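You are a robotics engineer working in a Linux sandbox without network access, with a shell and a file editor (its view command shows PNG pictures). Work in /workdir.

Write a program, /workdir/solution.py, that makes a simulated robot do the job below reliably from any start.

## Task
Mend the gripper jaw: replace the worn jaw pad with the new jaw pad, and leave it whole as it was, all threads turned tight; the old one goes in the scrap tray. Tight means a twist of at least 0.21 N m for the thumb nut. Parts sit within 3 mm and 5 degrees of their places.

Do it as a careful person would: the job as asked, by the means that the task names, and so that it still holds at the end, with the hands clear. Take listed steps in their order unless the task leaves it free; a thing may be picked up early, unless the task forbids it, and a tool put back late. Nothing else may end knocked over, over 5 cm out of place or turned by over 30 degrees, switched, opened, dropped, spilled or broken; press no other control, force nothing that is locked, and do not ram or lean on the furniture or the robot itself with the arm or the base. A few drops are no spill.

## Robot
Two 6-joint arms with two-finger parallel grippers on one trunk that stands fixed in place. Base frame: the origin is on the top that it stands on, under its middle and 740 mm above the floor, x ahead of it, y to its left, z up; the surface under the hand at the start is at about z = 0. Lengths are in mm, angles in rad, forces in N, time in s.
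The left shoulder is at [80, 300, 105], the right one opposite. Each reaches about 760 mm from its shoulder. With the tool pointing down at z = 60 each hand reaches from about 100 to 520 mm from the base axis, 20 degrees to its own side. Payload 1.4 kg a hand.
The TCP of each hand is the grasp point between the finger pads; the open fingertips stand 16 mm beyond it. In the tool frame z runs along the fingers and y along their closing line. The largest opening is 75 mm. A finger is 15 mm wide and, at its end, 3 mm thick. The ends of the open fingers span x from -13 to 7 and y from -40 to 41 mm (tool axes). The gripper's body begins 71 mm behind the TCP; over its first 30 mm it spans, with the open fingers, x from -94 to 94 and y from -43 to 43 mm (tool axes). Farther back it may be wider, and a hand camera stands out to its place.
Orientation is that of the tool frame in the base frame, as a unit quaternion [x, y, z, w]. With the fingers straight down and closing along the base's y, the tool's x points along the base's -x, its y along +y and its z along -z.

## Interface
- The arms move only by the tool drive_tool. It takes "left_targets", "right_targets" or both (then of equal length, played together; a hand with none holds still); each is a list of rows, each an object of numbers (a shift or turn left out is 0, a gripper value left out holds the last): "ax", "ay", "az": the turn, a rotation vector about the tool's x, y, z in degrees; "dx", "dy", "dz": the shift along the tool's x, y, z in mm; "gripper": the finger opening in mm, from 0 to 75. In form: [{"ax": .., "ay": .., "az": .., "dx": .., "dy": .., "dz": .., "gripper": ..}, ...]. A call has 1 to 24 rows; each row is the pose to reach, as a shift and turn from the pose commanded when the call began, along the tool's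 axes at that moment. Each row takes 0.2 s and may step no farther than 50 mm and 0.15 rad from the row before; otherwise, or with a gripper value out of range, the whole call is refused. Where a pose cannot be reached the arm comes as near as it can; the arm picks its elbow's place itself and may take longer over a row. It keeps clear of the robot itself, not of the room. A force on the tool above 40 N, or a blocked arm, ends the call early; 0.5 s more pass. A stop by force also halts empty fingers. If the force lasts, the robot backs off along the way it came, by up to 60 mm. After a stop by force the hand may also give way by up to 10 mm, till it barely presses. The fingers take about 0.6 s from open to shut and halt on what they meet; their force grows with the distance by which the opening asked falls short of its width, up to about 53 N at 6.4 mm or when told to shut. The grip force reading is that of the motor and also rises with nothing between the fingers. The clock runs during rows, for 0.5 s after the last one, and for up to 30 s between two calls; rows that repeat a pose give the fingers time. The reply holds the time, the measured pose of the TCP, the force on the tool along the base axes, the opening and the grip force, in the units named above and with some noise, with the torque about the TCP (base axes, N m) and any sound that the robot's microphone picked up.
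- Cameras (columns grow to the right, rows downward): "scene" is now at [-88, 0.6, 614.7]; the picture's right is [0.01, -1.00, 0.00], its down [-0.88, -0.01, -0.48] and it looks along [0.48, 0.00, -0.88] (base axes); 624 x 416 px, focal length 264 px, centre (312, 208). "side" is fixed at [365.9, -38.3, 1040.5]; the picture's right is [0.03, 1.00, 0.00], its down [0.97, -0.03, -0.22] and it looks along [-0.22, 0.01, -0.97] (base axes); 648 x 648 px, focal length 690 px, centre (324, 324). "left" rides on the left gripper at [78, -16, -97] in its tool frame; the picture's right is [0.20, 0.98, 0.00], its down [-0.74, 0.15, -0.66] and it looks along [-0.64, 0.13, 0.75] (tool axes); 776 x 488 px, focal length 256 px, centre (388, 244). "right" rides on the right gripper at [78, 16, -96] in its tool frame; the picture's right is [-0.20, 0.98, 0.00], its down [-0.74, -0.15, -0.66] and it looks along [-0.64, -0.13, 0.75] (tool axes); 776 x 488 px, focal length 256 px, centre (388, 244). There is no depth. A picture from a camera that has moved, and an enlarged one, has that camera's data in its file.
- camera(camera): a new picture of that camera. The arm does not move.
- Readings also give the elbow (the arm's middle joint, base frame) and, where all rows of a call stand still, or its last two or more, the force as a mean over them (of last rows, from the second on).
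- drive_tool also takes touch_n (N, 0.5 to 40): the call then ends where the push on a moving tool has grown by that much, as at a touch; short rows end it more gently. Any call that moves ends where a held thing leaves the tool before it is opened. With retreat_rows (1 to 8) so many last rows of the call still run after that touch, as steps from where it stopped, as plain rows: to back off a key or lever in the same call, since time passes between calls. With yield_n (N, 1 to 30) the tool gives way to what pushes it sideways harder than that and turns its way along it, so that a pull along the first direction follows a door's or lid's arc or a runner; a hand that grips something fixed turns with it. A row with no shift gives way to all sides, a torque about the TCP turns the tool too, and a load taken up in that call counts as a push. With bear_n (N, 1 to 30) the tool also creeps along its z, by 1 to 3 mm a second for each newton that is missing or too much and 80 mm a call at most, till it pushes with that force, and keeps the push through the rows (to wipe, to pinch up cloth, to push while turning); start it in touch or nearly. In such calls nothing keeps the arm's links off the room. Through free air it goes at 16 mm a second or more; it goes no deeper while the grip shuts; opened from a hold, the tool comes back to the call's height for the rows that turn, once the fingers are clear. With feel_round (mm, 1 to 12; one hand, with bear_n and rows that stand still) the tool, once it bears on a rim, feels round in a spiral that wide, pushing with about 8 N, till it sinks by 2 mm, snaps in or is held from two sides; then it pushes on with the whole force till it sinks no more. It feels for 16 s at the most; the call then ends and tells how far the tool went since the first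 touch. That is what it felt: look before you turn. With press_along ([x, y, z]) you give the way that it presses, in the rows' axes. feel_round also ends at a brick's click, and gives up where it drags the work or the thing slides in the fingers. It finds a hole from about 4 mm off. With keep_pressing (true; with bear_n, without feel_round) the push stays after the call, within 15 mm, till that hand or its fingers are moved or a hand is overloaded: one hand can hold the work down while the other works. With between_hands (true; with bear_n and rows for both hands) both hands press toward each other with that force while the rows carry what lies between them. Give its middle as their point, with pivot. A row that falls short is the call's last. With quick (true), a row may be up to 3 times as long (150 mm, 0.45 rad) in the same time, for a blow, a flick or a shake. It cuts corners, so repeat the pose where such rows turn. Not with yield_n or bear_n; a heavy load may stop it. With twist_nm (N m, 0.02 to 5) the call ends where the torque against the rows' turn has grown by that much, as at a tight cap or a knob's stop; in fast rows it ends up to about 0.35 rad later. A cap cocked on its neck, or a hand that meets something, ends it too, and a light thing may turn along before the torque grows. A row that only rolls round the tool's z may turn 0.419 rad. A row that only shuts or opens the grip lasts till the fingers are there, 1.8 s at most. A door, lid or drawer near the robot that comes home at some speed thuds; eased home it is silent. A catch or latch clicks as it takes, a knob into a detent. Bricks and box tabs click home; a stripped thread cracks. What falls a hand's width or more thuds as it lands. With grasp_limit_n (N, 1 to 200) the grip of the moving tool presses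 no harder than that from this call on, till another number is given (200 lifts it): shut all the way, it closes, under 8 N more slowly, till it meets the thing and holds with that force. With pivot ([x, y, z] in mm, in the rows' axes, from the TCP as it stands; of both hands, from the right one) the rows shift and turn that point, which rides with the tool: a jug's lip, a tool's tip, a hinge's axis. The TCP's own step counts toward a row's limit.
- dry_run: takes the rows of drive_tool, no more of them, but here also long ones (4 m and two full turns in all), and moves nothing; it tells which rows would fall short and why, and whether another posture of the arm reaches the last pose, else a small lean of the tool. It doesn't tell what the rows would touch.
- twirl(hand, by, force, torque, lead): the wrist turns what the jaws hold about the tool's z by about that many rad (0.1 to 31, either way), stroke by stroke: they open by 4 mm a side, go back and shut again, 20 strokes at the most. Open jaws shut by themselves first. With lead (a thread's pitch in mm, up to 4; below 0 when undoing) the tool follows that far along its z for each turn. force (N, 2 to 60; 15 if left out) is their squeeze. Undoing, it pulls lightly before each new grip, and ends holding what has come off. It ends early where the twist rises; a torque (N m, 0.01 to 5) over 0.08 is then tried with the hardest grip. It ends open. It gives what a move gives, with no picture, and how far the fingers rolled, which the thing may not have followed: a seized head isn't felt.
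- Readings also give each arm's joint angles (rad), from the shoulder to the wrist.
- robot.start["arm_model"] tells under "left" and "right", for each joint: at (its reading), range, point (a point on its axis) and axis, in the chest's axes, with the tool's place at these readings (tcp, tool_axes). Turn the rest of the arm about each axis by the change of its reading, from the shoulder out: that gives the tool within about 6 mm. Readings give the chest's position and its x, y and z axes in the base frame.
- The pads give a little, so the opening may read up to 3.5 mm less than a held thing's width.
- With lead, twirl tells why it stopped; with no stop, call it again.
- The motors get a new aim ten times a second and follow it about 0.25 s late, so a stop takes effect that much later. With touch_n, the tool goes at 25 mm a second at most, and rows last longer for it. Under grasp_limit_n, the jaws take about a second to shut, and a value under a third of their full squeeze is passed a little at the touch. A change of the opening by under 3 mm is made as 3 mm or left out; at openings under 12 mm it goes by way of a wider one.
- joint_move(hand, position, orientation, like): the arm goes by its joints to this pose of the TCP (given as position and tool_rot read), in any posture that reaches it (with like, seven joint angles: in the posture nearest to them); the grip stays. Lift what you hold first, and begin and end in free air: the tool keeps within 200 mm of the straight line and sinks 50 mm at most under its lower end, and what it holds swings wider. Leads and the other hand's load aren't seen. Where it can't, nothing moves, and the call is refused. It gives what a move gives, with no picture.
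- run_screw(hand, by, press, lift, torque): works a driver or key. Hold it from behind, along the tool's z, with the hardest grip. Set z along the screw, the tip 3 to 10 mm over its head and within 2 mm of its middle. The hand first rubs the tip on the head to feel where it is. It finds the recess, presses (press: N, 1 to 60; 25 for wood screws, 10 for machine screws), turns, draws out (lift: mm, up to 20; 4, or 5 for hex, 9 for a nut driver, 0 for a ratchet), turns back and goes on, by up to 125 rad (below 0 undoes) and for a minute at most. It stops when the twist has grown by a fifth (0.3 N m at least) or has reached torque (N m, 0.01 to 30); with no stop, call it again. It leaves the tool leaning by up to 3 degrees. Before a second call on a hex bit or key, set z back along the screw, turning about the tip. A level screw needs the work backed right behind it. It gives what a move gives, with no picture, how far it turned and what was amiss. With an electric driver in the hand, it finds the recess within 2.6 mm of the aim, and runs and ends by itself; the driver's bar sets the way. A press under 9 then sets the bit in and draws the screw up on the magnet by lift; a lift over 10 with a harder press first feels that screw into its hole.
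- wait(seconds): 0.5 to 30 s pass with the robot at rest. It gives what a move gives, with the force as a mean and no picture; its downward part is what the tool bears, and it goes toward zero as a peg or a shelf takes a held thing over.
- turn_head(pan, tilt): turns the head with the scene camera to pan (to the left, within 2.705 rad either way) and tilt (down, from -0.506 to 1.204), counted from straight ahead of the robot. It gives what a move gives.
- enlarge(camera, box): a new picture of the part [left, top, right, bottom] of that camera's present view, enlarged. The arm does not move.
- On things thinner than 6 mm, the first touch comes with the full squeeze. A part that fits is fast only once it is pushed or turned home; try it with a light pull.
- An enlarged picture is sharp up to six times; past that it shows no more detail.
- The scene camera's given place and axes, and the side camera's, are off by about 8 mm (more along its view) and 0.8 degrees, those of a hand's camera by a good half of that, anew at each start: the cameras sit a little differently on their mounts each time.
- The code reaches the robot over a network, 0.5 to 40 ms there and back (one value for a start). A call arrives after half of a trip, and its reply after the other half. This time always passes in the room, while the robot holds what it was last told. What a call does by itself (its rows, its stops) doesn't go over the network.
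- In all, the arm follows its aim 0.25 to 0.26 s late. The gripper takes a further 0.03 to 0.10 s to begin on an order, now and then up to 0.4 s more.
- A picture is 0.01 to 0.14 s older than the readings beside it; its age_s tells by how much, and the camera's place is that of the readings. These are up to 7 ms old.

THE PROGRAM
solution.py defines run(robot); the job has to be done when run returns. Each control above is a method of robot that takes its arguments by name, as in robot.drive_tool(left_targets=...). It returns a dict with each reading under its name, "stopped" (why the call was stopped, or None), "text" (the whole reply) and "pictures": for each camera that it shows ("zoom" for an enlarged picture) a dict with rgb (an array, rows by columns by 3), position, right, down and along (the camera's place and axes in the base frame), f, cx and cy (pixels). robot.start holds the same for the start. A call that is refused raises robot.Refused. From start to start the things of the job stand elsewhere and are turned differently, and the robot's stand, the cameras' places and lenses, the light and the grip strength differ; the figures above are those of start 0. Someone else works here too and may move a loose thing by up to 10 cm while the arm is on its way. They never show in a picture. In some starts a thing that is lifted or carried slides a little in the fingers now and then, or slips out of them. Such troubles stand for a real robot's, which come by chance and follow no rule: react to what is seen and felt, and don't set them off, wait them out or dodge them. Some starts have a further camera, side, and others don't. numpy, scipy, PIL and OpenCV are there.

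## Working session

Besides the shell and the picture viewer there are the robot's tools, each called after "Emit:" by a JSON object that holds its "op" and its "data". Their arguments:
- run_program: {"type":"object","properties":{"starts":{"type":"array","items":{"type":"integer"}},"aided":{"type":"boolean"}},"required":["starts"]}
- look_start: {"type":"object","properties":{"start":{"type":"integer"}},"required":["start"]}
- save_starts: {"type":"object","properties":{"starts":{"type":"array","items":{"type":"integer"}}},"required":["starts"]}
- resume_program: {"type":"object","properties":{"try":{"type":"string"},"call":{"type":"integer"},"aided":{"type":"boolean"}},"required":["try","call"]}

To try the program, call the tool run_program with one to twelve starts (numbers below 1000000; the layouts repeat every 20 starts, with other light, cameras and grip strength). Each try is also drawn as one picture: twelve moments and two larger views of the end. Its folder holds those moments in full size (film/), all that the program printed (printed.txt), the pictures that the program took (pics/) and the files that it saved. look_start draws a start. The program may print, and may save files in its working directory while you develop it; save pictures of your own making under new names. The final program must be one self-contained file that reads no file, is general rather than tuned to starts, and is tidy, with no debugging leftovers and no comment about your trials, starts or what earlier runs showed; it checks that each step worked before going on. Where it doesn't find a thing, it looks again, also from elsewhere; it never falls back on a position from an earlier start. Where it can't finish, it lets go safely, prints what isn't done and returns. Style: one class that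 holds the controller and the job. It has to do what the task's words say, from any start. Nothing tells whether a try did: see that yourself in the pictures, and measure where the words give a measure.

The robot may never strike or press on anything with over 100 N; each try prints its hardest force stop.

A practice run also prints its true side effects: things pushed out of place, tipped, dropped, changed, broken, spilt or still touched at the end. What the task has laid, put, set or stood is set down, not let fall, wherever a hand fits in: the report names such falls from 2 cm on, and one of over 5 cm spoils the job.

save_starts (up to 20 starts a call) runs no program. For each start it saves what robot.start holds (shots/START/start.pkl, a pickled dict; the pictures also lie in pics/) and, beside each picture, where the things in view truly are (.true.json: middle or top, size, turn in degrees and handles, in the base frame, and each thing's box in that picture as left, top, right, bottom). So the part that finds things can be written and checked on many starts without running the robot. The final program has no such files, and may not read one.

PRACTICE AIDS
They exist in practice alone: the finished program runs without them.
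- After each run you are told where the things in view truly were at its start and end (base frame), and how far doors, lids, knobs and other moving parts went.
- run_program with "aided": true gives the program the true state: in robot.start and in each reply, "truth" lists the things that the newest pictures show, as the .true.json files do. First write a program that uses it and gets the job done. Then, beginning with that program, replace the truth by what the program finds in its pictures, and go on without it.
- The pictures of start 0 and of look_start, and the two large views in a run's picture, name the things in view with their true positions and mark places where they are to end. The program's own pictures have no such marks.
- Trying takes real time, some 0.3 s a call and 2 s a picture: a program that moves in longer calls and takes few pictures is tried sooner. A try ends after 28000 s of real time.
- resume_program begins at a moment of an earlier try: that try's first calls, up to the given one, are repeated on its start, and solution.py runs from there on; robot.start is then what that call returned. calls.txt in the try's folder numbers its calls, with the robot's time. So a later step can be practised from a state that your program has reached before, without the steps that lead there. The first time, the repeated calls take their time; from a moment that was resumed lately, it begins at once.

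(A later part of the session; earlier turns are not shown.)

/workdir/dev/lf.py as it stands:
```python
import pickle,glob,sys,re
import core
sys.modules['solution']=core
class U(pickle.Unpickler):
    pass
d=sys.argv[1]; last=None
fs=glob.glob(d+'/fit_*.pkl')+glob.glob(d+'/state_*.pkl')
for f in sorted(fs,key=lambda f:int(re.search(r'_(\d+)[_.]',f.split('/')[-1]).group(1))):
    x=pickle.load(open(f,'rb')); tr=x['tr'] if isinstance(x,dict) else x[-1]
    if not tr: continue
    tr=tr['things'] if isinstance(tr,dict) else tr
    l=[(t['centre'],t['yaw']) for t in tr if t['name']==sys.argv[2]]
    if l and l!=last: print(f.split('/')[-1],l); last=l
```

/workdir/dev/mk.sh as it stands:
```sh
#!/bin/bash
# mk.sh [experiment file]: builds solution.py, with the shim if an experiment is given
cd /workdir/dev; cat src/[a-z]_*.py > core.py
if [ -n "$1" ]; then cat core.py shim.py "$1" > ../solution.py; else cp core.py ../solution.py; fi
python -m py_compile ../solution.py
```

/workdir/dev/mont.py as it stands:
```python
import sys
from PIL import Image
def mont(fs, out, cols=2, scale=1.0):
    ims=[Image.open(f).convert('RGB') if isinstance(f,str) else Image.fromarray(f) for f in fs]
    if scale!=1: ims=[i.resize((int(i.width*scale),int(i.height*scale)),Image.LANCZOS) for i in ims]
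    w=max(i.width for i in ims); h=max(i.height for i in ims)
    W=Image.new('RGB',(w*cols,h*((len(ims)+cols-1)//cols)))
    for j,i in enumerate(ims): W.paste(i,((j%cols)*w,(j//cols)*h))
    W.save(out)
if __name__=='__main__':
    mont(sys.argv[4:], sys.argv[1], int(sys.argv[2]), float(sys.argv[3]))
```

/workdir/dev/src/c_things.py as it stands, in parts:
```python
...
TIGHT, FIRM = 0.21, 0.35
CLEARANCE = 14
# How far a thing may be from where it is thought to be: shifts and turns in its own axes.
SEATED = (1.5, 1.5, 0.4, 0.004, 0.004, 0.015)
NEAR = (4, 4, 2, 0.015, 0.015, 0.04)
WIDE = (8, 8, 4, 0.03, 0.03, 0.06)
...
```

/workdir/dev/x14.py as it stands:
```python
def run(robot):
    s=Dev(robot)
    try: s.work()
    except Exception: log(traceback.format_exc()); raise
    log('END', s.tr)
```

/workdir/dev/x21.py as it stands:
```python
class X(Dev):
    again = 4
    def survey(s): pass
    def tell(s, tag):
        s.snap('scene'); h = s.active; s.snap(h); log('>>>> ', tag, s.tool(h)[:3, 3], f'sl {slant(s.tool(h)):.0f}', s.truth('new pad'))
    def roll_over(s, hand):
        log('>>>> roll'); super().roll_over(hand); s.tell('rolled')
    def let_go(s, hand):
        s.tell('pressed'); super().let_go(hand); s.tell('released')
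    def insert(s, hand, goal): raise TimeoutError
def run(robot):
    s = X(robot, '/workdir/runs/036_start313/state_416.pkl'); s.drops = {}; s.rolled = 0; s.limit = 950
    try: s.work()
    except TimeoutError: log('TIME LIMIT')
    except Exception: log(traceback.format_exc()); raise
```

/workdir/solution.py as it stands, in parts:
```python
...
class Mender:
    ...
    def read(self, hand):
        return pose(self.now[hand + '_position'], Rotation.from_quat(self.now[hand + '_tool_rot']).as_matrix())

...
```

```bash
cd /workdir/runs/041_start313; grep -E '>>>>|!!!!|####' log.txt | cut -c1-220; cd ../036_start345; awk '/move worn pad in the tray at call 318/,/move new pad home at call 421/' log.txt | grep -v -E 'likely|weigh|fit fixture' | cut -c1-250 | sed -n 14,75p
```

```text
#### move new pad home at call 416
>>>> grasp new pad right margin 10 span 43 at [0. 0. 0.] slant 180 tool slant 2 z [-0.03 -0.02 -1.  ] ease 0.35
>>>> roll
    log('>>>> roll'); super().roll_over(hand); s.tell('rolled')
333 t531 line<settle<approach r x1 {'touch_n': 20} at [239.75  62.5   50.97] yaw -90 sl 10 F [-1.0, -2.0, -0.7] M [0.02, 0.05, 0.07] w 43.9 
334 t532 line<settle<approach r x1 {'touch_n': 20} at [241.02  61.9   51.25] yaw -90 sl 10 F [-1.5, -1.6, -1.2] M [0.07, -0.02, 0.02] w 43.9 
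335 t532 line<settle<approach r x1 {'touch_n': 20} at [240.25  61.92  53.27] yaw -90 sl 10 F [-0.4, -1.9, -0.2] M [0.04, -0.04, 0.0] w 43.9 
336 t534 grip<pick<take r x1 {'grasp_limit_n': 35, 'g': 0} at [240.44  62.01  55.93] yaw -90 sl 10 F [-0.4, -0.5, -0.1] M [-0.01, -0.02, 0.01] w 28.4 
337 t534 rise<take<move r x2  at [241.73  61.46  90.62] yaw -90 sl 10 F [2.4, 4.8, -0.3] M [-0.04, -0.06, 0.01] w 28.4 
338 t535 rise<take<move r x1  at [240.59  62.5   96.51] yaw -90 sl 10 F [2.1, 1.6, -0.4] M [-0.01, 0.0, 0.02] w 28.4 
      [340:1] check_hold fit worn pad share 0.97 moved [ 0.12  2.37 -0.31] [-0.73 -0.05  0.12] centre [241.13  66.13  83.68] tilt 1 [-0.05  0.79] yaw 0.1 TRUE ([250.0, 71.0, 83.0], -90.0, 0)
341 t539 cruise<bring<bring r x12  at [ 254.77 -228.9    96.  ] yaw -89 sl 10 F [-1.6, 1.5, -0.4] M [-0.09, 0.01, -0.1] w 28.4 
      [343:2] refit fit tray share 0.99 moved [-2.66 -0.   -5.1 ] [-0.45 -0.12 -0.71] centre [ 251.59 -225.03   12.05] tilt 0 [-0.12  0.45] yaw 0.2 TRUE ([260.0, -220.0, 18.0], -90.0, 0)
      [345:2] check_hold fit worn pad share 0.62 moved [ 0.03 -0.18  0.27] [-0.22 -0.04  0.  ] centre [ 254.75 -224.75   83.64] tilt 0 [-0.09  0.39] yaw 0.6 TRUE ([265.0, -220.0, 87.0], -89.0, 1)
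      [345:3] check_hold fit worn pad share 0.63 moved [ 0.03 -0.18  5.26] [-0.22 -0.04  0.  ] centre [ 254.76 -224.75   83.64] tilt 0 [-0.09  0.39] yaw 0.6 TRUE ([265.0, -220.0, 87.0], -89.0, 1)
346 t543 line<settle<hover r x3 {'touch_n': 15} at [ 249.72 -231.71   41.19] yaw -89 sl 10 F [-1.0, 0.4, 0.0] M [-0.04, 0.02, -0.02] w 28.4 
347 t544 line<settle<hover r x1 {'touch_n': 15} at [ 251.45 -229.26   38.17] yaw -89 sl 11 F [-0.9, -0.8, 0.2] M [-0.07, 0.02, 0.0] w 28.4 
      [349:2] check_hold fit worn pad share 0.58 moved [ 0.15  0.97 -0.35] [-0.08 -0.03  0.01] centre [ 251.54 -224.1    25.47] tilt 0 [-0.06  0.38] yaw 0.8 TRUE ([262.0, -222.0, 29.0], -90.0, 1)
      [349:3] check_hold fit worn pad share 0.59 moved [0.15 1.09 4.49] [ 0.08 -0.03  0.  ] centre [ 251.55 -224.01   25.31] tilt 0 [-0.05  0.21] yaw 0.8 TRUE ([262.0, -222.0, 29.0], -90.0, 1)
350 t547 press<set_down<discard r x7 {'bear_n': 3, 'press_along': [0.1827771566624673, 0.0003979939038868071, 0.9831542872831487]} at [ 251.39 -229.36   33.04] yaw -89 sl 10 F [0.7, 0.0, 3.4] M [-0.15, 0.04, -0.02] w 28.4 
351 t548 press<set_down<discard r x7 {'bear_n': 3, 'press_along': [0.18151735476837866, 0.001637048109594691, 0.9833863787908483]} at [ 251.6  -229.38   32.65] yaw -90 sl 10 F [0.7, -0.2, 4.7] M [-0.2, 0.06, 0.02] w 28.4 
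!!!! mishap worn pad the worn pad did not come down on its place
#### mishap at call 351
352 t552 rise<draw_back<recover r x3 {'touch_n': 15} at [ 250.51 -230.9    87.61] yaw -89 sl 10 F [-1.0, 0.7, -2.2] M [-0.03, -0.1, -0.01] w 28.1 
353 t552 rise<draw_back<recover r x1 {'touch_n': 15} at [ 251.3  -230.7    95.89] yaw -89 sl 10 F [1.1, 0.5, -1.0] M [-0.04, -0.07, -0.01] w 28.1 
354 t557 cruise<rest<draw_back r x19  at [ 198.29 -463.19  113.22] yaw 131 sl 1 F [-2.3, 4.6, -2.9] M [-0.07, -0.05, -0.03] w 28.1 
      [356:0] search fit tray share 0.89 moved [ 3.81 -0.96  3.24] [ 0.51 -0.52  0.39] centre [ 255.24 -226.14   15.29] tilt 1 [-0.64 -0.05] yaw 0.5 TRUE ([260.0, -220.0, 18.0], -90.0, 0)
      [356:1] search fit tray share 0.87 moved [-0.11  0.12  0.19] [ 0.19 -0.26  0.11] centre [ 255.05 -226.08   15.48] tilt 1 [-0.9  -0.25] yaw 0.7 TRUE ([260.0, -220.0, 18.0], -90.0, 0)
>>>> review ['tray'] unseen []
#### move worn pad in the tray at call 356
      [358:2] check_hold fit worn pad share 1.00 moved [ -2.05   2.68 -11.14] [ 0.8   0.7  -0.07] centre [ 198.35 -462.73   88.42] tilt 12 [ 7.07 -9.31] yaw -139.6 TRUE ([211.0, -462.0, 90.0], 131.0, 11)
359 t559 rise<cruise<bring r x1  at [ 198.2  -463.    117.76] yaw 131 sl 1 F [0.4, 1.3, -2.2] M [-0.1, -0.03, -0.03] w 28.1 
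360 t564 cruise<bring<bring r x20  at [ 255.54 -230.23  108.4 ] yaw -90 sl 12 F [1.2, 0.0, 2.3] M [-0.08, 0.09, -0.03] w 28.1 
      [362:1] refit fit tray share 0.99 moved [-0.89  2.76 -4.  ] [ 0.12 -0.31 -0.58] centre [ 253.38 -222.68   13.15] tilt 0 [-0.31 -0.12] yaw 0.1 TRUE ([260.0, -220.0, 18.0], -90.0, 0)
      [364:1] check_hold fit worn pad share 0.57 moved [ 0.12 -2.73  3.55] [-3.88 -0.    0.1 ] centre [ 257.63 -226.97   89.25] tilt 4 [0.74 3.51] yaw -0.3 TRUE ([266.0, -222.0, 87.0], -90.0, 2)
      [364:2] check_hold fit worn pad share 0.56 moved [ 0.02 -2.99  8.91] [-4.19  0.    0.05] centre [ 257.53 -227.16   89.6 ] tilt 4 [0.75 3.82] yaw -0.4 TRUE ([266.0, -222.0, 87.0], -90.0, 2)
365 t568 line<settle<hover r x3 {'touch_n': 15} at [ 253.23 -227.1    48.12] yaw -90 sl 16 F [0.7, 1.3, 0.0] M [-0.02, 0.04, -0.02] w 28.1 
      [367:2] check_hold fit worn pad share 0.40 moved [ 0.14  1.26 -0.78] [ 0.35 -0.01 -0.02] centre [ 253.53 -221.55   26.79] tilt 1 [-0.55 -0.49] yaw 0.3 TRUE ([261.0, -217.0, 25.0], -89.0, 5)
      [367:3] check_hold fit worn pad share 0.44 moved [0.23 3.51 1.6 ] [ 3.05  0.02 -0.05] centre [ 253.63 -219.92   24.15] tilt 3 [-0.52 -3.19] yaw 0.3 TRUE ([261.0, -217.0, 25.0], -89.0, 5)
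368 t571 press<set_down<discard r x7 {'bear_n': 3, 'press_along': [0.2726690779370765, 0.009350506352419553, 0.9620624418237611]} at [ 253.75 -225.51   40.87] yaw -90 sl 16 F [0.2, -0.6, 1.2] M [-0.08, 0.09, 0.03] w 28.1 
369 t573 press<set_down<discard r x7 {'bear_n': 3, 'press_along': [0.27667647143891033, 0.013463772361488798, 0.9608688032119224]} at [ 253.74 -225.41   40.46] yaw -90 sl 16 F [-0.1, 0.5, 5.1] M [-0.04, 0.18, 0.0] w 28.1 
!!!! mishap worn pad the worn pad did not come down on its place
#### mishap at call 369
370 t574 line<unload<draw_back r x1  at [ 253.65 -225.12   40.66] yaw -89 sl 16 F [-0.8, -0.3, 1.6] M [-0.02, 0.06, 0.01] w 28.1 
371 t577 rise<draw_back<recover r x3 {'touch_n': 15} at [ 252.93 -225.08   97.17] yaw -90 sl 16 F [-0.2, -1.1, -3.2] M [0.02, -0.07, -0.02] w 28.1 
372 t577 rise<draw_back<recover r x1 {'touch_n': 15} at [ 253.22 -225.38  103.56] yaw -90 sl 16 F [1.5, 0.3, -1.9] M [0.02, -0.06, 0.0] w 28.1 
373 t582 cruise<rest<draw_back r x20  at [ 200.46 -465.51  117.45] yaw 130 sl 1 F [0.9, -0.6, 0.3] M [0.02, -0.02, 0.0] w 28.1 
      [375:0] search fit tray share 0.89 moved [ 1.97 -3.79  2.4 ] [ 0.1  -0.39  0.62] centre [ 255.23 -226.5    15.55] tilt 1 [-0.7  -0.22] yaw 0.7 TRUE ([260.0, -221.0, 18.0], -90.0, 0)
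      [375:1] search fit tray share 0.88 moved [-0.44  0.41  0.73] [0.16 0.08 0.13] centre [ 254.82 -226.13   16.28] tilt 1 [-0.62 -0.38] yaw 0.8 TRUE ([260.0, -221.0, 18.0], -90.0, 0)
>>>> review ['tray'] unseen []
#### move worn pad in the tray at call 375
      [377:2] check_hold fit worn pad share 1.00 moved [ 0.05  0.12 -4.36] [ 1.13  0.98 -0.08] centre [ 200.12 -464.53   92.03] tilt 17 [ 10.17 -13.  ] yaw -139.8 TRUE ([208.0, -462.0, 92.0], 131.0, 16)
378 t584 rise<cruise<bring r x1  at [ 199.78 -465.    121.59] yaw 130 sl 1 F [-1.2, 2.1, -4.0] M [-0.08, -0.08, -0.01] w 28.1 
379 t589 cruise<bring<bring r x20  at [ 254.79 -234.71  107.04] yaw -90 sl 17 F [-1.9, 0.7, -1.2] M [-0.03, 0.06, -0.08] w 28.1 
      [381:1] refit fit tray share 1.00 moved [-0.8   2.47 -3.52] [ 0.22 -0.15 -0.8 ] centre [ 253.66 -223.3    13.63] tilt 0 [-0.15 -0.22] yaw 0.0 TRUE ([260.0, -221.0, 18.0], -90.0, 0)
      [383:1] check_hold fit worn pad share 0.48 moved [ 0.11 -5.12  5.51] [-5.31 -0.02  0.3 ] centre [ 254.37 -232.78   88.09] tilt 6 [0.92 5.68] yaw 0.5 TRUE ([262.0, -225.0, 84.0], -90.0, 1)
      [383:2] check_hold fit worn pad share 0.47 moved [ 0.03 -5.57 10.98] [-5.73 -0.02  0.23] centre [ 254.29 -233.13   88.56] tilt 6 [0.92 6.1 ] yaw 0.4 TRUE ([262.0, -225.0, 84.0], -90.0, 1)
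384 t593 line<settle<hover r x3 {'touch_n': 15} at [ 254.72 -229.91   53.96] yaw -89 sl 17 F [1.1, -0.7, -1.1] M [-0.04, 0.05, -0.06] w 28.1 
      [386:2] check_hold fit worn pad share 0.36 moved [ 0.2   0.35 -0.51] [ 0.26  0.   -0.05] centre [ 255.08 -223.1    28.86] tilt 1 [-0.53 -0.58] yaw 0.6 TRUE ([263.0, -220.0, 30.0], -89.0, 1)
      [386:3] check_hold fit worn pad share 0.36 moved [0.23 0.53 4.3 ] [ 0.45  0.01 -0.04] centre [ 255.11 -222.97   28.66] tilt 1 [-0.52 -0.76] yaw 0.6 TRUE ([263.0, -220.0, 30.0], -89.0, 1)
387 t596 press<set_down<discard r x7 {'bear_n': 3, 'press_along': [0.3003873051606218, 0.00928945494896215, 0.9537720759830886]} at [ 254.46 -228.83   41.03] yaw -89 sl 17 F [0.3, -0.9, 3.1] M [-0.03, 0.1, 0.05] w 28.1 
388 t598 press<set_down<discard r x7 {'bear_n': 3, 'press_along': [0.29996420139843316, 0.012692407690389953, 0.9538660181946003]} at [ 254.56 -229.02   40.85] yaw -89 sl 17 F [0.0, -1.1, 5.0] M [-0.07, 0.15, 0.02] w 28.1 
389 t598 line<unload<let_go r x1  at [ 254.55 -228.92   41.03] yaw -89 sl 17 F [0.5, -0.4, 2.2] M [-0.05, 0.11, 0.02] w 28.1 
390 t599 grip<release<let_go r x1 {'grasp_limit_n': 200, 'g': 46} at [ 254.26 -228.54   40.93] yaw -89 sl 17 F [0.4, -0.9, 0.5] M [0.0, 0.02, 0.02] w 45.9 
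391 t600 rise<move<move r x2  at [ 254.58 -228.75   67.44] yaw -89 sl 18 F [-0.6, -1.0, -1.3] M [0.0, -0.04, 0.02] w 45.9 
392 t601 rise<move<move r x1  at [ 254.29 -229.06   71.12] yaw -89 sl 18 F [0.1, 0.1, -1.8] M [0.0, -0.04, -0.02] w 45.9 
```

```bash
cd /workdir/dev; grep -n "CLEARANCE = " src/*; python - <<'E'
s=open('src/c_things.py').read()
s=s.replace("CLEARANCE = 14\n","CLEARANCE = 14\n# The way of the hand, ahead and up, that rolls a pad from its head onto its foot.\nROLLING = ((0, 0), (8, 0), (18, 12), (33, 20), (55, 20), (80, 20), (100, 20))\n")
open('src/c_things.py','w').write(s)
E
./mk.sh x21.py; grep -c ROLLING ../solution.py; cat ex.py | head -30; ls ../runs/036_start345 | grep -E 'fit_0(386|394|349|345)'
```

```text
src/c_things.py:120:CLEARANCE = 14
3
"""offline harness for examine"""
import sys,glob,pickle,time
from core import *
import core
from vf import unpack, overlay
from mont import mont
np.set_printoptions(precision=1, suppress=True, linewidth=190)
TRUE = {'frame': 'clamp frame', 'worn pad': 'worn jaw pad', 'new pad': 'new jaw pad', 'left nut': 'thumb nut', 'right nut': 'thumb nut', 'tray': 'scrap tray'}
def ortho(a): return pose(a[:3,3], rotvec(a))
class R: start=pickle.load(open('/workdir/shots/0/start.pkl','rb'))
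def centre(name, at): return carry(at, (0, 0, 13 if 'pad' in name else THINGS[name].points[:, 2].max() / 2))
def load(f):
    name,guess,lying,views,r,at,tr=pickle.load(open(f,'rb'))
    views=[[unpack(q) for q in (v if isinstance(v,list) else [v])] for v in views]
    for v in views:
        for p in v: p['pose']=ortho(p['pose'])
    m=Mender(R); m.lying={k:ortho(v) for k,v in lying.items()}
    t=tr['things'] if isinstance(tr,dict) else tr
    tr=[(x['centre'],x['yaw'],x['tilt']) for x in t if x['name']==TRUE[name]]
    tr=min(tr,key=lambda x:np.linalg.norm(np.array(x[0][:2])-guess[:2,3])) if tr else None
    return m,name,guess,views,at,tr
def draw(m,name,views,at,tag=''):
    ims=[]
    for v in views:
        im=overlay(v[-1],{**m.bodies(),name:(THINGS[name].shapes,at)},[name]); cv2.putText(im,tag,(5,22),0,.7,(255,255,0),2); ims.append(im)
    return ims+[np.zeros((10,10,3),np.uint8)]*(4-len(ims))
if __name__=='__main__':
    ims=[]
    for a in sys.argv[2:]:
        r,n=a.split('/'); m,name,guess,views,at,tr=load(f'/workdir/runs/{r}/exam_{int(n):04d}.pkl'); ims+=draw(m,name,views,at,a)
fit_0345_2_worn_pad.pkl
fit_0345_3_worn_pad.pkl
fit_0349_2_worn_pad.pkl
fit_0349_3_worn_pad.pkl
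fit_0386_2_worn_pad.pkl
fit_0386_3_worn_pad.pkl
fit_0394_2_worn_pad.pkl
```

Emit:
{"op": "resume_program", "data": {"try": "036_start313", "call": 416, "aided": true}}

```text
start 313: the program ran to its end; ended at 814 s after 119 calls; force stops 0; side effects: jaw pad is still touched; picture: runs/042_start313/film.png
truly, at the start (base frame, mm): new jaw pad middle [135.0, 64.0, 13.0], turned 10.0 degrees; clamp frame middle [300.0, -80.0, 38.0], turned -90.0 degrees; thumb nut middle [300.0, 10.0, 55.0], turned -90.0 degrees; thumb nut middle [300.0, -170.0, 55.0], turned -90.0 degrees; worn jaw pad middle [300.0, -80.0, 42.0], turned -90.0 degrees; jaw scrap top [310.0, -370.0, 4.0], turned -90.0 degrees; scrap tray middle [310.0, -370.0, 18.0], turned -90.0 degrees; leaflet middle [580.0, -153.0, 133.0], turned -97.0 degrees; marker pen middle [670.0, 390.0, 9.0], turned -75.0 degrees; folding rule middle [670.0, -560.0, 17.0], turned -97.0 degrees
truly, at the end (base frame, mm): new jaw pad middle [151.0, -4.0, 82.0], turned -3.0 degrees; clamp frame middle [126.0, -120.0, 5.0], turned 179.0 degrees; thumb nut middle [240.0, 115.0, 12.0], turned 121.0 degrees; thumb nut middle [205.0, -182.0, 12.0], turned -64.0 degrees; worn jaw pad middle [310.0, -371.0, 17.0], turned 90.0 degrees; jaw scrap top [310.0, -370.0, 4.0], turned -90.0 degrees; scrap tray middle [310.0, -370.0, 18.0], turned -90.0 degrees; leaflet middle [580.0, -153.0, 133.0], turned -97.0 degrees
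```

```bash
cd /workdir/runs/042_start313; grep -E '>>>>|!!!!|####' log.txt | cut -c1-220
```

```text
#### move new pad home at call 416
>>>> grasp new pad right margin 10 span 43 at [0. 0. 0.] slant 180 tool slant 2 z [-0.03 -0.02 -1.  ] ease 0.35
>>>> roll
>>>>  pressed [159.91 -38.39  28.24] sl 0 TRUE [([178.0, -37.0, 13.0], -180.0, 179)]
>>>>  released [159.61 -38.78  28.44] sl 0 TRUE [([178.0, -37.0, 13.0], -180.0, 180)]
>>>>  rolled [162.74  45.42  48.55] sl 3 TRUE [([182.0, 24.0, 17.0], 174.0, 112)]
>>>> examine [463] new pad True guess [160. -38.] centre [163.36  26.54  17.8 ] tilt 114 yaw 82 TRUE ([182.0, 25.0, 17.0], 174.0, 112)
#### move new pad home at call 463
>>>> grasp new pad right margin 10 span 25 at [-9.5  0.  13. ] slant 90 tool slant 24 z [ 0.06  0.41 -0.91] ease 0.16
>>>> turn_up new pad grasp slant 90
>>>>  pressed [131.4    5.83  30.05] sl 61 TRUE [([151.0, 12.0, 21.0], 0.0, 29)]
>>>>  released [131.74   7.64  34.48] sl 62 TRUE [([151.0, 10.0, 20.0], 0.0, 22)]
>>>> examine [514] new pad True guess [135.  -3.] centre [133.9   -2.23  14.02] tilt 0 yaw 87 TRUE ([151.0, -4.0, 13.0], -4.0, 0)
#### move new pad home at call 514
>>>> grasp new pad left margin 10 span 29 at [ 0.   -1.65 22.36] slant 10 tool slant 10 z [-0.18  0.   -0.98] ease 0.22
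```

```bash
cd /workdir/dev; sed -i 's/ROLLING = .*/ROLLING = ((0, 0), (8, 0), (18, 12), (33, 20), (60, 20))/; s/from its head onto its foot\./from its head onto its side./' src/c_things.py; ./mk.sh x14.py; cat vf.py
```

```text
"""vf.py RUN scale cols n[:k][w] ... : shows saved fits (zoom picture; w = whole) with outlines; r = raw"""
import sys,glob,pickle
from core import *
from mont import mont
np.set_printoptions(precision=2, suppress=True, linewidth=170)
def unpack(p):
    p=dict(p); p['rgb']=cv2.imdecode(p['rgb'],1); p['hands']={h:(finger_shapes(w),a) for h,(w,a) in p['hands'].items()}; return p
def loadfit(f):
    ps,b,mv,fr,sg,m,sh,tr=pickle.load(open(f,'rb'))
    ps=[unpack(p) for p in ps]
    b={k:(finger_shapes(w) if k in HANDS else THINGS[k].shapes,a) for k,(a,w) in b.items()}
    return ps,b,mv,fr,sg,m,sh,tr
def overlay(p,b,mv,col=(0,255,0)):
    im=p['rgb'].copy(); X,n,c=outline(p,b,mv,5)
    for u in project(p,X): cv2.circle(im,tuple(((u-.5)*16).astype(int)),12,col,-1,cv2.LINE_AA,4)
    return im
if __name__=='__main__':
    run=sys.argv[1]; ims=[]
    for a in sys.argv[4:]:
        r=run
        if '/' in a: r,a=a.split('/')
        t=a.rstrip('wr'); n,k=(t.split(':')+['*'])[:2]
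        f=sorted(glob.glob(f'/workdir/runs/{r}/fit_{int(n):04d}_{k}_*'))[-1]
        ps,b,mv,fr,sg,m,sh,tr=loadfit(f); b={k:(s,m@x if k in mv else x) for k,(s,x) in b.items()}
        p=ps[0] if 'w' in a else ps[-1]
        im=p['rgb'].copy() if 'r' in a else overlay(p,b,mv)
        cv2.putText(im,f.split('/')[-1][4:-4]+' %.2f'%sh,(5,18),0,.6,(255,255,0),2); ims.append(im)
    mont(ims,'/tmp/a.png',int(sys.argv[3]),float(sys.argv[2]))
```

```bash
cd /workdir/dev; python vf.py 036_start345 0.8 2 345 345r 386 394
```

```text
(no output)
```

View /tmp/a.png

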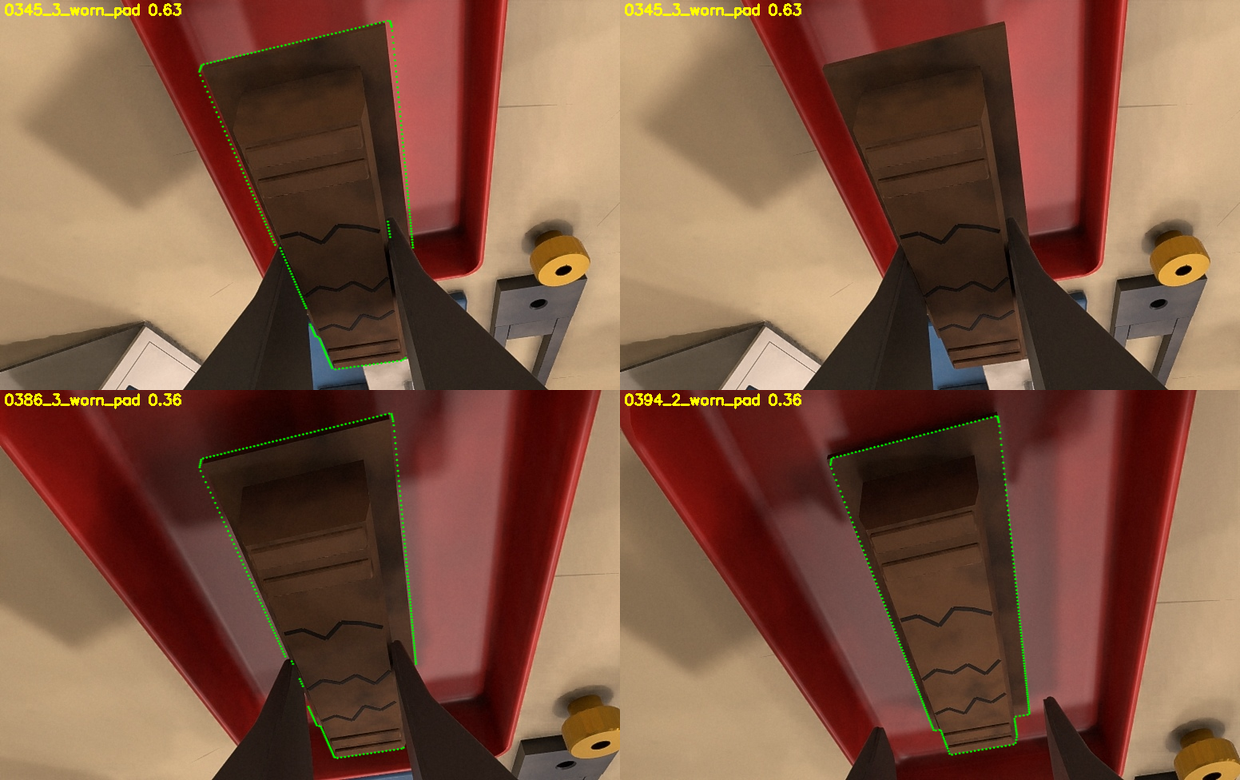

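```bash
cd /workdir/runs; awk '/move new pad home at call 459/,/move new pad home at call 754/' 036_start319/log.txt | grep -v -E 'likely|weigh|fit fixture' | cut -c1-230 | awk '/dry_run/{n++; if(n%25!=1) next} {print}' | sed -n 18,60p; echo; grep -E '>>>>|!!!!|####' 036_start300/log.txt | grep -v -E 'anchor' | cut -c1-170 | tail -n +44
```

```text
479 t698 rise<take<move l x3  at [363.52 106.73 100.6 ] yaw 85 sl 12 F [-2.0, 2.5, -4.0] M [-0.04, -0.05, 0.01] w 28.3 
480 t698 rise<take<move l x1  at [364.12 105.74 106.33] yaw 85 sl 12 F [-0.4, 0.3, -1.4] M [0.02, -0.01, 0.02] w 28.3 
      [482:1] check_hold fit new pad share 0.88 moved [-1.96 -0.41  0.86] [ 0.75 -0.05  0.15] centre [367.12 104.53  84.23] tilt 12 [-11.87   0.35] yaw -5.4 TRUE ([360.0, 105.0, 85.0], 85.0, 6)
483 t701 cruise<bring<bring l x9  at [260.73 -28.81 107.71] yaw 90 sl 2 F [-0.7, 1.5, -1.0] M [0.01, 0.01, 0.0] w 28.3 
      [485:1] check_hold fit new pad share 0.82 moved [-1.74  0.03  0.4 ] [0.25 0.02 0.03] centre [260.27 -30.96  83.89] tilt 1 [-0.79  0.73] yaw 0.2 TRUE ([254.0, -31.0, 83.0], 90.0, 5)
486 t704 line<settle<hover l x2 {'touch_n': 15} at [257.32 -27.23  74.17] yaw 90 sl 1 F [1.0, -1.4, 0.6] M [0.03, 0.02, 0.03] w 28.0 
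487 t704 line<settle<hover l x1 {'touch_n': 15} at [257.22 -27.42  73.94] yaw 90 sl 1 F [-0.1, 0.8, -0.6] M [0.04, 0.01, 0.04] w 28.0 
488 t705 line<settle<hover l x1 {'touch_n': 15} at [257.93 -27.92  72.53] yaw 90 sl 0 F [-1.4, 4.0, -1.4] M [0.01, 0.0, 0.01] w 28.0 
489 t706 line<settle<hover l x1 {'touch_n': 15} at [258.8  -27.58  72.85] yaw 90 sl 0 F [-3.0, 4.0, -1.9] M [0.01, -0.02, 0.02] w 28.0 
      [491:1] check_hold fit new pad share 0.84 moved [-1.71 -0.02  0.35] [0.21 0.02 0.08] centre [256.01 -29.73  50.59] tilt 1 [ 0.14 -0.62] yaw -0.1 TRUE ([250.0, -30.0, 50.0], 90.0, 6)
492 t707 line<settle<hover l x1 {'touch_n': 15} at [258.17 -28.7   72.23] yaw 90 sl 0 F [0.2, 0.8, -1.1] M [0.01, 0.01, 0.06] w 28.0 
493 t708 line<settle<hover l x1 {'touch_n': 15} at [258.17 -28.7   72.14] yaw 90 sl 0 F [-0.8, 0.4, -1.3] M [0.01, 0.02, 0.03] w 28.0 
494 t709 line<settle<hover l x1 {'touch_n': 15} at [258.71 -28.38  72.04] yaw 90 sl 0 F [0.5, -0.7, -0.4] M [0.05, 0.03, -0.01] w 28.0 
      [496:1] check_hold fit new pad share 0.80 moved [-1.7   0.07  0.01] [-0.04  0.02  0.04] centre [256.57 -29.32  50.42] tilt 1 [ 0.04 -0.61] yaw -0.3 TRUE ([250.0, -29.0, 50.0], 90.0, 6)
497 t711 press<insert<move l x7 {'bear_n': 5, 'press_along': [0.004948273655848422, 0.00047716267557793425, 0.9999876433754612]} at [258.6  -27.9   66.28] yaw 90 sl 1 F [0.8, -2.2, 3.4] M [0.17, -0.04, 0.01] w 28.0 
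498 t713 press<insert<move l x7 {'bear_n': 5, 'press_along': [0.011941400844110026, -0.0038474654854805863, 0.9999212968805187]} at [258.52 -28.03  65.58] yaw 90 sl 1 F [1.1, -3.5, 6.0] M [0.08, -0.05, -0.03] w 28.0 
      [500:1] check_hold fit new pad share 0.76 moved [-1.72  1.83  0.72] [-0.09  0.02  0.12] centre [257.11 -27.32  44.92] tilt 1 [-0.5   0.25] yaw -0.3 TRUE ([251.0, -29.0, 44.0], 90.0, 5)
      [500:2] check_hold fit new pad share 0.76 moved [-1.72  1.84  5.73] [-0.08  0.02  0.12] centre [257.11 -27.31  44.94] tilt 1 [-0.5   0.23] yaw -0.3 TRUE ([251.0, -29.0, 44.0], 90.0, 5)
501 t731 press<insert<move l x7 {'bear_n': 5, 'press_along': [0.018173366000424376, -0.009098355876370905, 0.999793453013452], 'feel_round': 5} at [260.83 -28.21  64.03] yaw 90 sl 2 F [-4.3, 4.7, 6.9] M [-0.47, -0.08, -0.06] w 28.
      [503:1] check_hold fit new pad share 0.89 moved [-0.71  1.64  1.26] [0.13 0.04 0.18] centre [259.05 -25.85  45.17] tilt 2 [1.6  0.33] yaw -0.2 TRUE ([252.0, -29.0, 43.0], 90.0, 4)
504 t732 line<unload<insert l x1  at [260.31 -27.21  65.17] yaw 89 sl 2 F [-0.1, -3.3, 9.7] M [-0.18, -0.01, -0.01] w 28.0 
505 t733 line<unload<insert l x1  at [259.99 -27.77  65.39] yaw 90 sl 2 F [-3.0, 5.7, 2.2] M [-0.36, -0.03, -0.07] w 28.0 
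506 t734 rise<insert<move l x1 {'touch_n': 15} at [262.79 -28.58  70.09] yaw 89 sl 1 F [-5.0, 5.8, -2.7] M [-0.02, 0.06, 0.03] w 28.0 
507 t734 rise<insert<move l x1 {'touch_n': 15} at [264.94 -30.25  71.03] yaw 89 sl 1 F [-2.9, 4.3, -2.2] M [-0.03, 0.12, 0.02] w 28.0 
      [509:1] check_hold fit new pad share 0.91 moved [-0.61 -2.99 -0.96] [1.7  0.02 0.28] centre [264.44 -32.61  49.62] tilt 1 [ 0.26 -1.25] yaw -0.2 TRUE ([258.0, -33.0, 48.0], 90.0, 2)
510 t736 line<settle<hover l x1 {'touch_n': 15} at [262.97 -29.75  68.4 ] yaw 90 sl 3 F [1.8, -2.5, 1.7] M [0.07, 0.03, -0.02] w 28.3 
511 t737 line<settle<hover l x1 {'touch_n': 15} at [258.94 -25.87  68.05] yaw 89 sl 2 F [1.4, -2.2, -0.1] M [0.02, 0.04, -0.07] w 28.0 
512 t738 line<settle<hover l x1 {'touch_n': 15} at [256.78 -24.7   68.96] yaw 90 sl 2 F [4.1, -4.9, -0.8] M [-0.01, 0.09, 0.03] w 28.0 
513 t738 line<settle<hover l x1 {'touch_n': 15} at [257.09 -25.49  69.76] yaw 90 sl 2 F [3.8, -6.7, 0.9] M [0.09, 0.1, -0.05] w 28.0 
      [515:1] check_hold fit new pad share 0.84 moved [-0.63  0.05  0.19] [0.17 0.04 0.29] centre [256.56 -26.95  48.85] tilt 1 [ 0.13 -1.16] yaw -0.0 TRUE ([250.0, -27.0, 48.0], 90.0, 2)
516 t740 line<settle<hover l x1 {'touch_n': 15} at [255.47 -27.4   70.82] yaw 89 sl 3 F [4.4, -7.7, 0.0] M [0.11, 0.01, -0.11] w 28.0 
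517 t740 line<settle<hover l x1 {'touch_n': 15} at [256.62 -26.76  70.36] yaw 90 sl 2 F [-0.3, 0.1, -1.2] M [0.04, -0.04, 0.03] w 28.0 
518 t741 line<settle<hover l x1 {'touch_n': 15} at [257.14 -27.47  72.04] yaw 89 sl 3 F [3.0, -4.7, -1.3] M [-0.01, -0.02, -0.02] w 28.0 
      [520:1] check_hold fit new pad share 0.88 moved [-0.69 -0.19 -0.32] [-0.23  0.05  0.31] centre [257.45 -29.87  51.36] tilt 0 [-0.36  0.26] yaw -0.0 TRUE ([251.0, -30.0, 50.0], 90.0, 2)
521 t744 press<insert<move l x7 {'bear_n': 5, 'press_along': [0.04937824510117519, -0.0072319917556140315, 0.9987539673042481]} at [258.05 -26.95  65.57] yaw 90 sl 4 F [0.9, -2.3, 3.1] M [0.14, -0.03, 0.01] w 28.0 
522 t746 press<insert<move l x7 {'bear_n': 5, 'press_along': [0.06063584632109084, -0.015926286329810593, 0.9980328890095083]} at [258.36 -27.46  63.46] yaw 90 sl 4 F [1.8, -3.3, 5.7] M [0.24, -0.04, 0.0] w 28.3 
      [524:1] check_hold fit new pad share 0.92 moved [-0.49  3.12  2.06] [2.16 0.03 0.27] centre [257.69 -26.92  45.64] tilt 1 [-0.8 -1.2] yaw -0.1 TRUE ([251.0, -29.0, 43.0], 90.0, 1)
525 t763 press<insert<move l x7 {'bear_n': 5, 'press_along': [0.061676604059875, -0.014754359778895726, 0.99798712686044], 'feel_round': 5} at [260.04 -26.14  62.57] yaw 90 sl 7 F [-5.0, 4.6, 4.9] M [-0.46, -0.1, -0.02] w 28.3 the
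      [527:1] check_hold fit new pad share 0.97 moved [-0.41  0.78 -0.21] [2.77 0.03 0.28] centre [258.46 -27.06  44.34] tilt 1 [-0.13 -0.8 ] yaw -0.3 TRUE ([252.0, -29.0, 42.0], 90.0, 1)
528 t764 line<unload<insert l x1  at [259.15 -25.81  63.34] yaw 89 sl 7 F [-0.6, -5.2, 7.6] M [0.19, -0.03, 0.04] w 28.3 
529 t765 line<unload<insert l x1  at [259.   -26.31  63.96] yaw 89 sl 6 F [-4.4, 5.5, 1.6] M [-0.41, -0.06, -0.04] w 28.3 
530 t766 rise<insert<move l x1 {'touch_n': 15} at [258.96 -24.47  66.42] yaw 90 sl 6 F [-3.6, 3.7, 0.0] M [-0.09, 0.03, -0.05] w 28.0 
531 t767 rise<insert<move l x1 {'touch_n': 15} at [259.1  -22.    68.66] yaw 90 sl 5 F [-0.7, 1.1, -0.8] M [-0.09, -0.01, -0.07] w 28.0 

>>>> turn_up new pad grasp slant 170
>>>> examine [687] new pad True guess [246. 192.] centre [241.85 190.49  15.95] tilt 111 yaw -88 TRUE ([238.0, 194.0, 17.0], 3.0, 112)
#### move new pad home at call 687
>>>> grasp new pad right margin 10 span 25 at [10.81  3.93 13.  ] slant 90 tool slant 29 z [ 0.33  0.35 -0.88] ease 0.35
>>>> turn_up new pad grasp slant 89
>>>> examine [731] new pad True guess [ 432. -333.] centre [ 432.19 -329.68   14.68] tilt 0 yaw -172 TRUE ([430.0, -329.0, 13.0], 98.0, 0)
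#### move new pad home at call 731
>>>> grasp new pad right margin 10 span 29 at [ 0.  -0.  22.5] slant 0 tool slant 0 z [-0.01 -0.   -1.  ] ease 0.35
#### move new pad home at call 778
>>>> grasp new pad right margin 10 span 29 at [ 0.  -0.  22.5] slant 0 tool slant 1 z [ 0.   -0.02 -1.  ] ease 0.31
#### move frame home at call 842
>>>> grasp frame right margin 10 span 52 at [ 0. -0. 19.] slant 0 tool slant 0 z [ 0. -0. -1.] ease 0.36
!!!! mishap frame the frame is not where it was
#### mishap at call 856
>>>> review ['tray'] unseen []
>>>> examine [879] frame True guess [156.   0.] centre [158.75   0.77   5.25] tilt 0 yaw -6 TRUE ([156.0, 4.0, 5.0], -96.0, 0)
>>>> examine [894] worn pad True guess [ 252. -327.] centre [ 252.96 -328.58   17.91] tilt 0 yaw -175 TRUE ([250.0, -325.0, 17.0], 95.0, 0)
>>>> review ['worn pad', 'new pad', 'left nut', 'right nut'] unseen []
#### move frame home at call 900
>>>> grasp frame right margin 10 span 52 at [ 0. -0. 19.] slant 0 tool slant 0 z [-0. -0. -1.] ease 0.36
!!!! mishap frame the frame is not where it was
#### mishap at call 915
>>>> review ['tray'] unseen []
>>>> examine [938] frame True guess [159.   0.] centre [158.86   0.75   5.23] tilt 0 yaw -6 TRUE ([156.0, 4.0, 5.0], -96.0, 0)
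>>>> review ['worn pad', 'new pad', 'left nut', 'right nut'] unseen []
#### move frame home at call 946
>>>> grasp frame right margin 10 span 52 at [ 0. -0. 19.] slant 0 tool slant 0 z [ 0. -0. -1.] ease 0.36
!!!! mishap frame the frame is not where it was
#### mishap at call 959
>>>> review ['tray'] unseen []
>>>> examine [982] frame True guess [159.   0.] centre [158.8    0.85   5.21] tilt 0 yaw -6 TRUE ([156.0, 4.0, 5.0], -96.0, 0)
>>>> review ['worn pad', 'new pad', 'left nut', 'right nut'] unseen []
#### move frame home at call 990
>>>> grasp frame right margin 10 span 52 at [ 0. -0. 19.] slant 0 tool slant 0 z [ 0. -0. -1.] ease 0.36
!!!! mishap frame the frame is not where it was
#### mishap at call 1003
>>>> review ['tray'] unseen []
>>>> examine [1026] frame True guess [159.   0.] centre [158.76   0.81   5.16] tilt 0 yaw -6 TRUE ([156.0, 4.0, 5.0], -96.0, 0)
>>>> review ['worn pad', 'new pad', 'left nut', 'right nut'] unseen []
#### move frame home at call 1034
>>>> grasp frame left margin 10 span 52 at [-0.    2.43 18.79] slant 10 tool slant 10 z [-0.02 -0.17 -0.98] ease 0.36
#### move left nut home at call 1078
>>>> grasp left nut left margin 10 span 27 at [-0. -0. 20.] slant 0 tool slant 0 z [ 0.  0. -1.] ease 0.35
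#### move right nut home at call 1129
>>>> grasp right nut right margin 10 span 27 at [ 0.  0. 20.] slant 0 tool slant 1 z [ 0.01  0.   -1.  ] ease 0.35
>>>> review ['tray', 'worn pad', 'new pad', 'frame', 'left nut', 'right nut'] unseen []
```

```bash
cd /workdir/runs; awk '/move new pad home at call 459/,/move new pad home at call 754/' 036_start319/log.txt | grep -E 'dry_run' | cut -c1-330 | awk 'NR%12==1'; echo; awk '/move frame home at call 842/,/mishap at call 856/' 036_start300/log.txt | grep -v -E 'likely|weigh' | cut -c1-250; cd ../dev; python lf.py ../runs/036_start300 "scrap tray" | tail -8; python vf.py 036_start300 0.8 2 856 856w 915 915w
```

```text
461 dry_run every row is in reach

#### move frame home at call 842
843 t1230 grip<pick<take r x1 {'grasp_limit_n': 200, 'g': 69} at [255.4  -34.36  85.08] yaw -90 sl 1 F [1.1, -0.4, -0.8] M [0.03, 0.0, 0.0] w 68.6 
844 dry_run every row is in reach
>>>> grasp frame right margin 10 span 52 at [ 0. -0. 19.] slant 0 tool slant 0 z [ 0. -0. -1.] ease 0.36
845 t1231 rise<cruise<approach r x1  at [255.66 -34.78  96.97] yaw -90 sl 1 F [-1.1, -0.6, -2.8] M [0.08, -0.03, -0.03] w 68.6 
846 t1233 cruise<approach<approach r x6  at [157.62   1.1  100.94] yaw -96 sl 1 F [0.1, -0.6, -0.8] M [0.01, 0.0, 0.03] w 68.6 
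      [848:0] look fit fixture share 0.95 moved [ 1.75 -0.77  1.2 ] [ 0.38 -0.52  0.01]
      [848:1] refit fit frame share 0.60 moved [-0.63 -0.07  2.72] [-0.33  0.31  0.02] centre [158.17   0.88   7.72] tilt 0 [0.21 0.38] yaw -5.9 TRUE ([156.0, 4.0, 5.0], -96.0, 0)
849 dry_run every row is in reach
850 t1236 line<settle<approach r x3 {'touch_n': 20} at [156.27   2.87  46.09] yaw -96 sl 0 F [0.5, 0.6, 1.4] M [-0.03, -0.02, 0.01] w 68.6 
      [852:0] look fit fixture share 0.94 moved [0.22 0.18 1.83] [-0.18  0.38 -0.15]
      [852:1] refit fit frame share 0.60 moved [ 0.28  0.26 -1.41] [ 0.28  0.21 -0.1 ] centre [158.45   1.14   6.31] tilt 0 [0.42 0.1 ] yaw -6.0 TRUE ([156.0, 4.0, 5.0], -96.0, 0)
853 t1238 line<settle<approach r x1 {'touch_n': 20} at [157.68   2.62  20.58] yaw -96 sl 0 F [0.4, 2.3, 2.1] M [-0.1, 0.04, 0.02] w 68.6 
854 t1239 line<settle<approach r x1 {'touch_n': 20} at [159.4    0.99  19.51] yaw -96 sl 0 F [-1.1, 0.8, 0.2] M [-0.05, 0.03, -0.02] w 68.6 
      [856:0] look fit fixture share 0.96 moved [-1.22  0.02  1.68] [-0.17 -0.3  -0.34]
      [856:1] refit fit frame share 0.54 moved [ 0.59  0.05 -1.18] [0.38 0.13 0.1 ] centre [159.04   1.19   5.13] tilt 1 [ 0.55 -0.28] yaw -5.9 TRUE ([156.0, 4.0, 5.0], -96.0, 0)
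!!!! mishap frame the frame is not where it was
#### mishap at call 856
fit_0005_0_left.pkl [([260.0, -320.0, 18.0], -90.0)]
state_731.pkl [([248.0, -325.0, 18.0], -86.0)]
```

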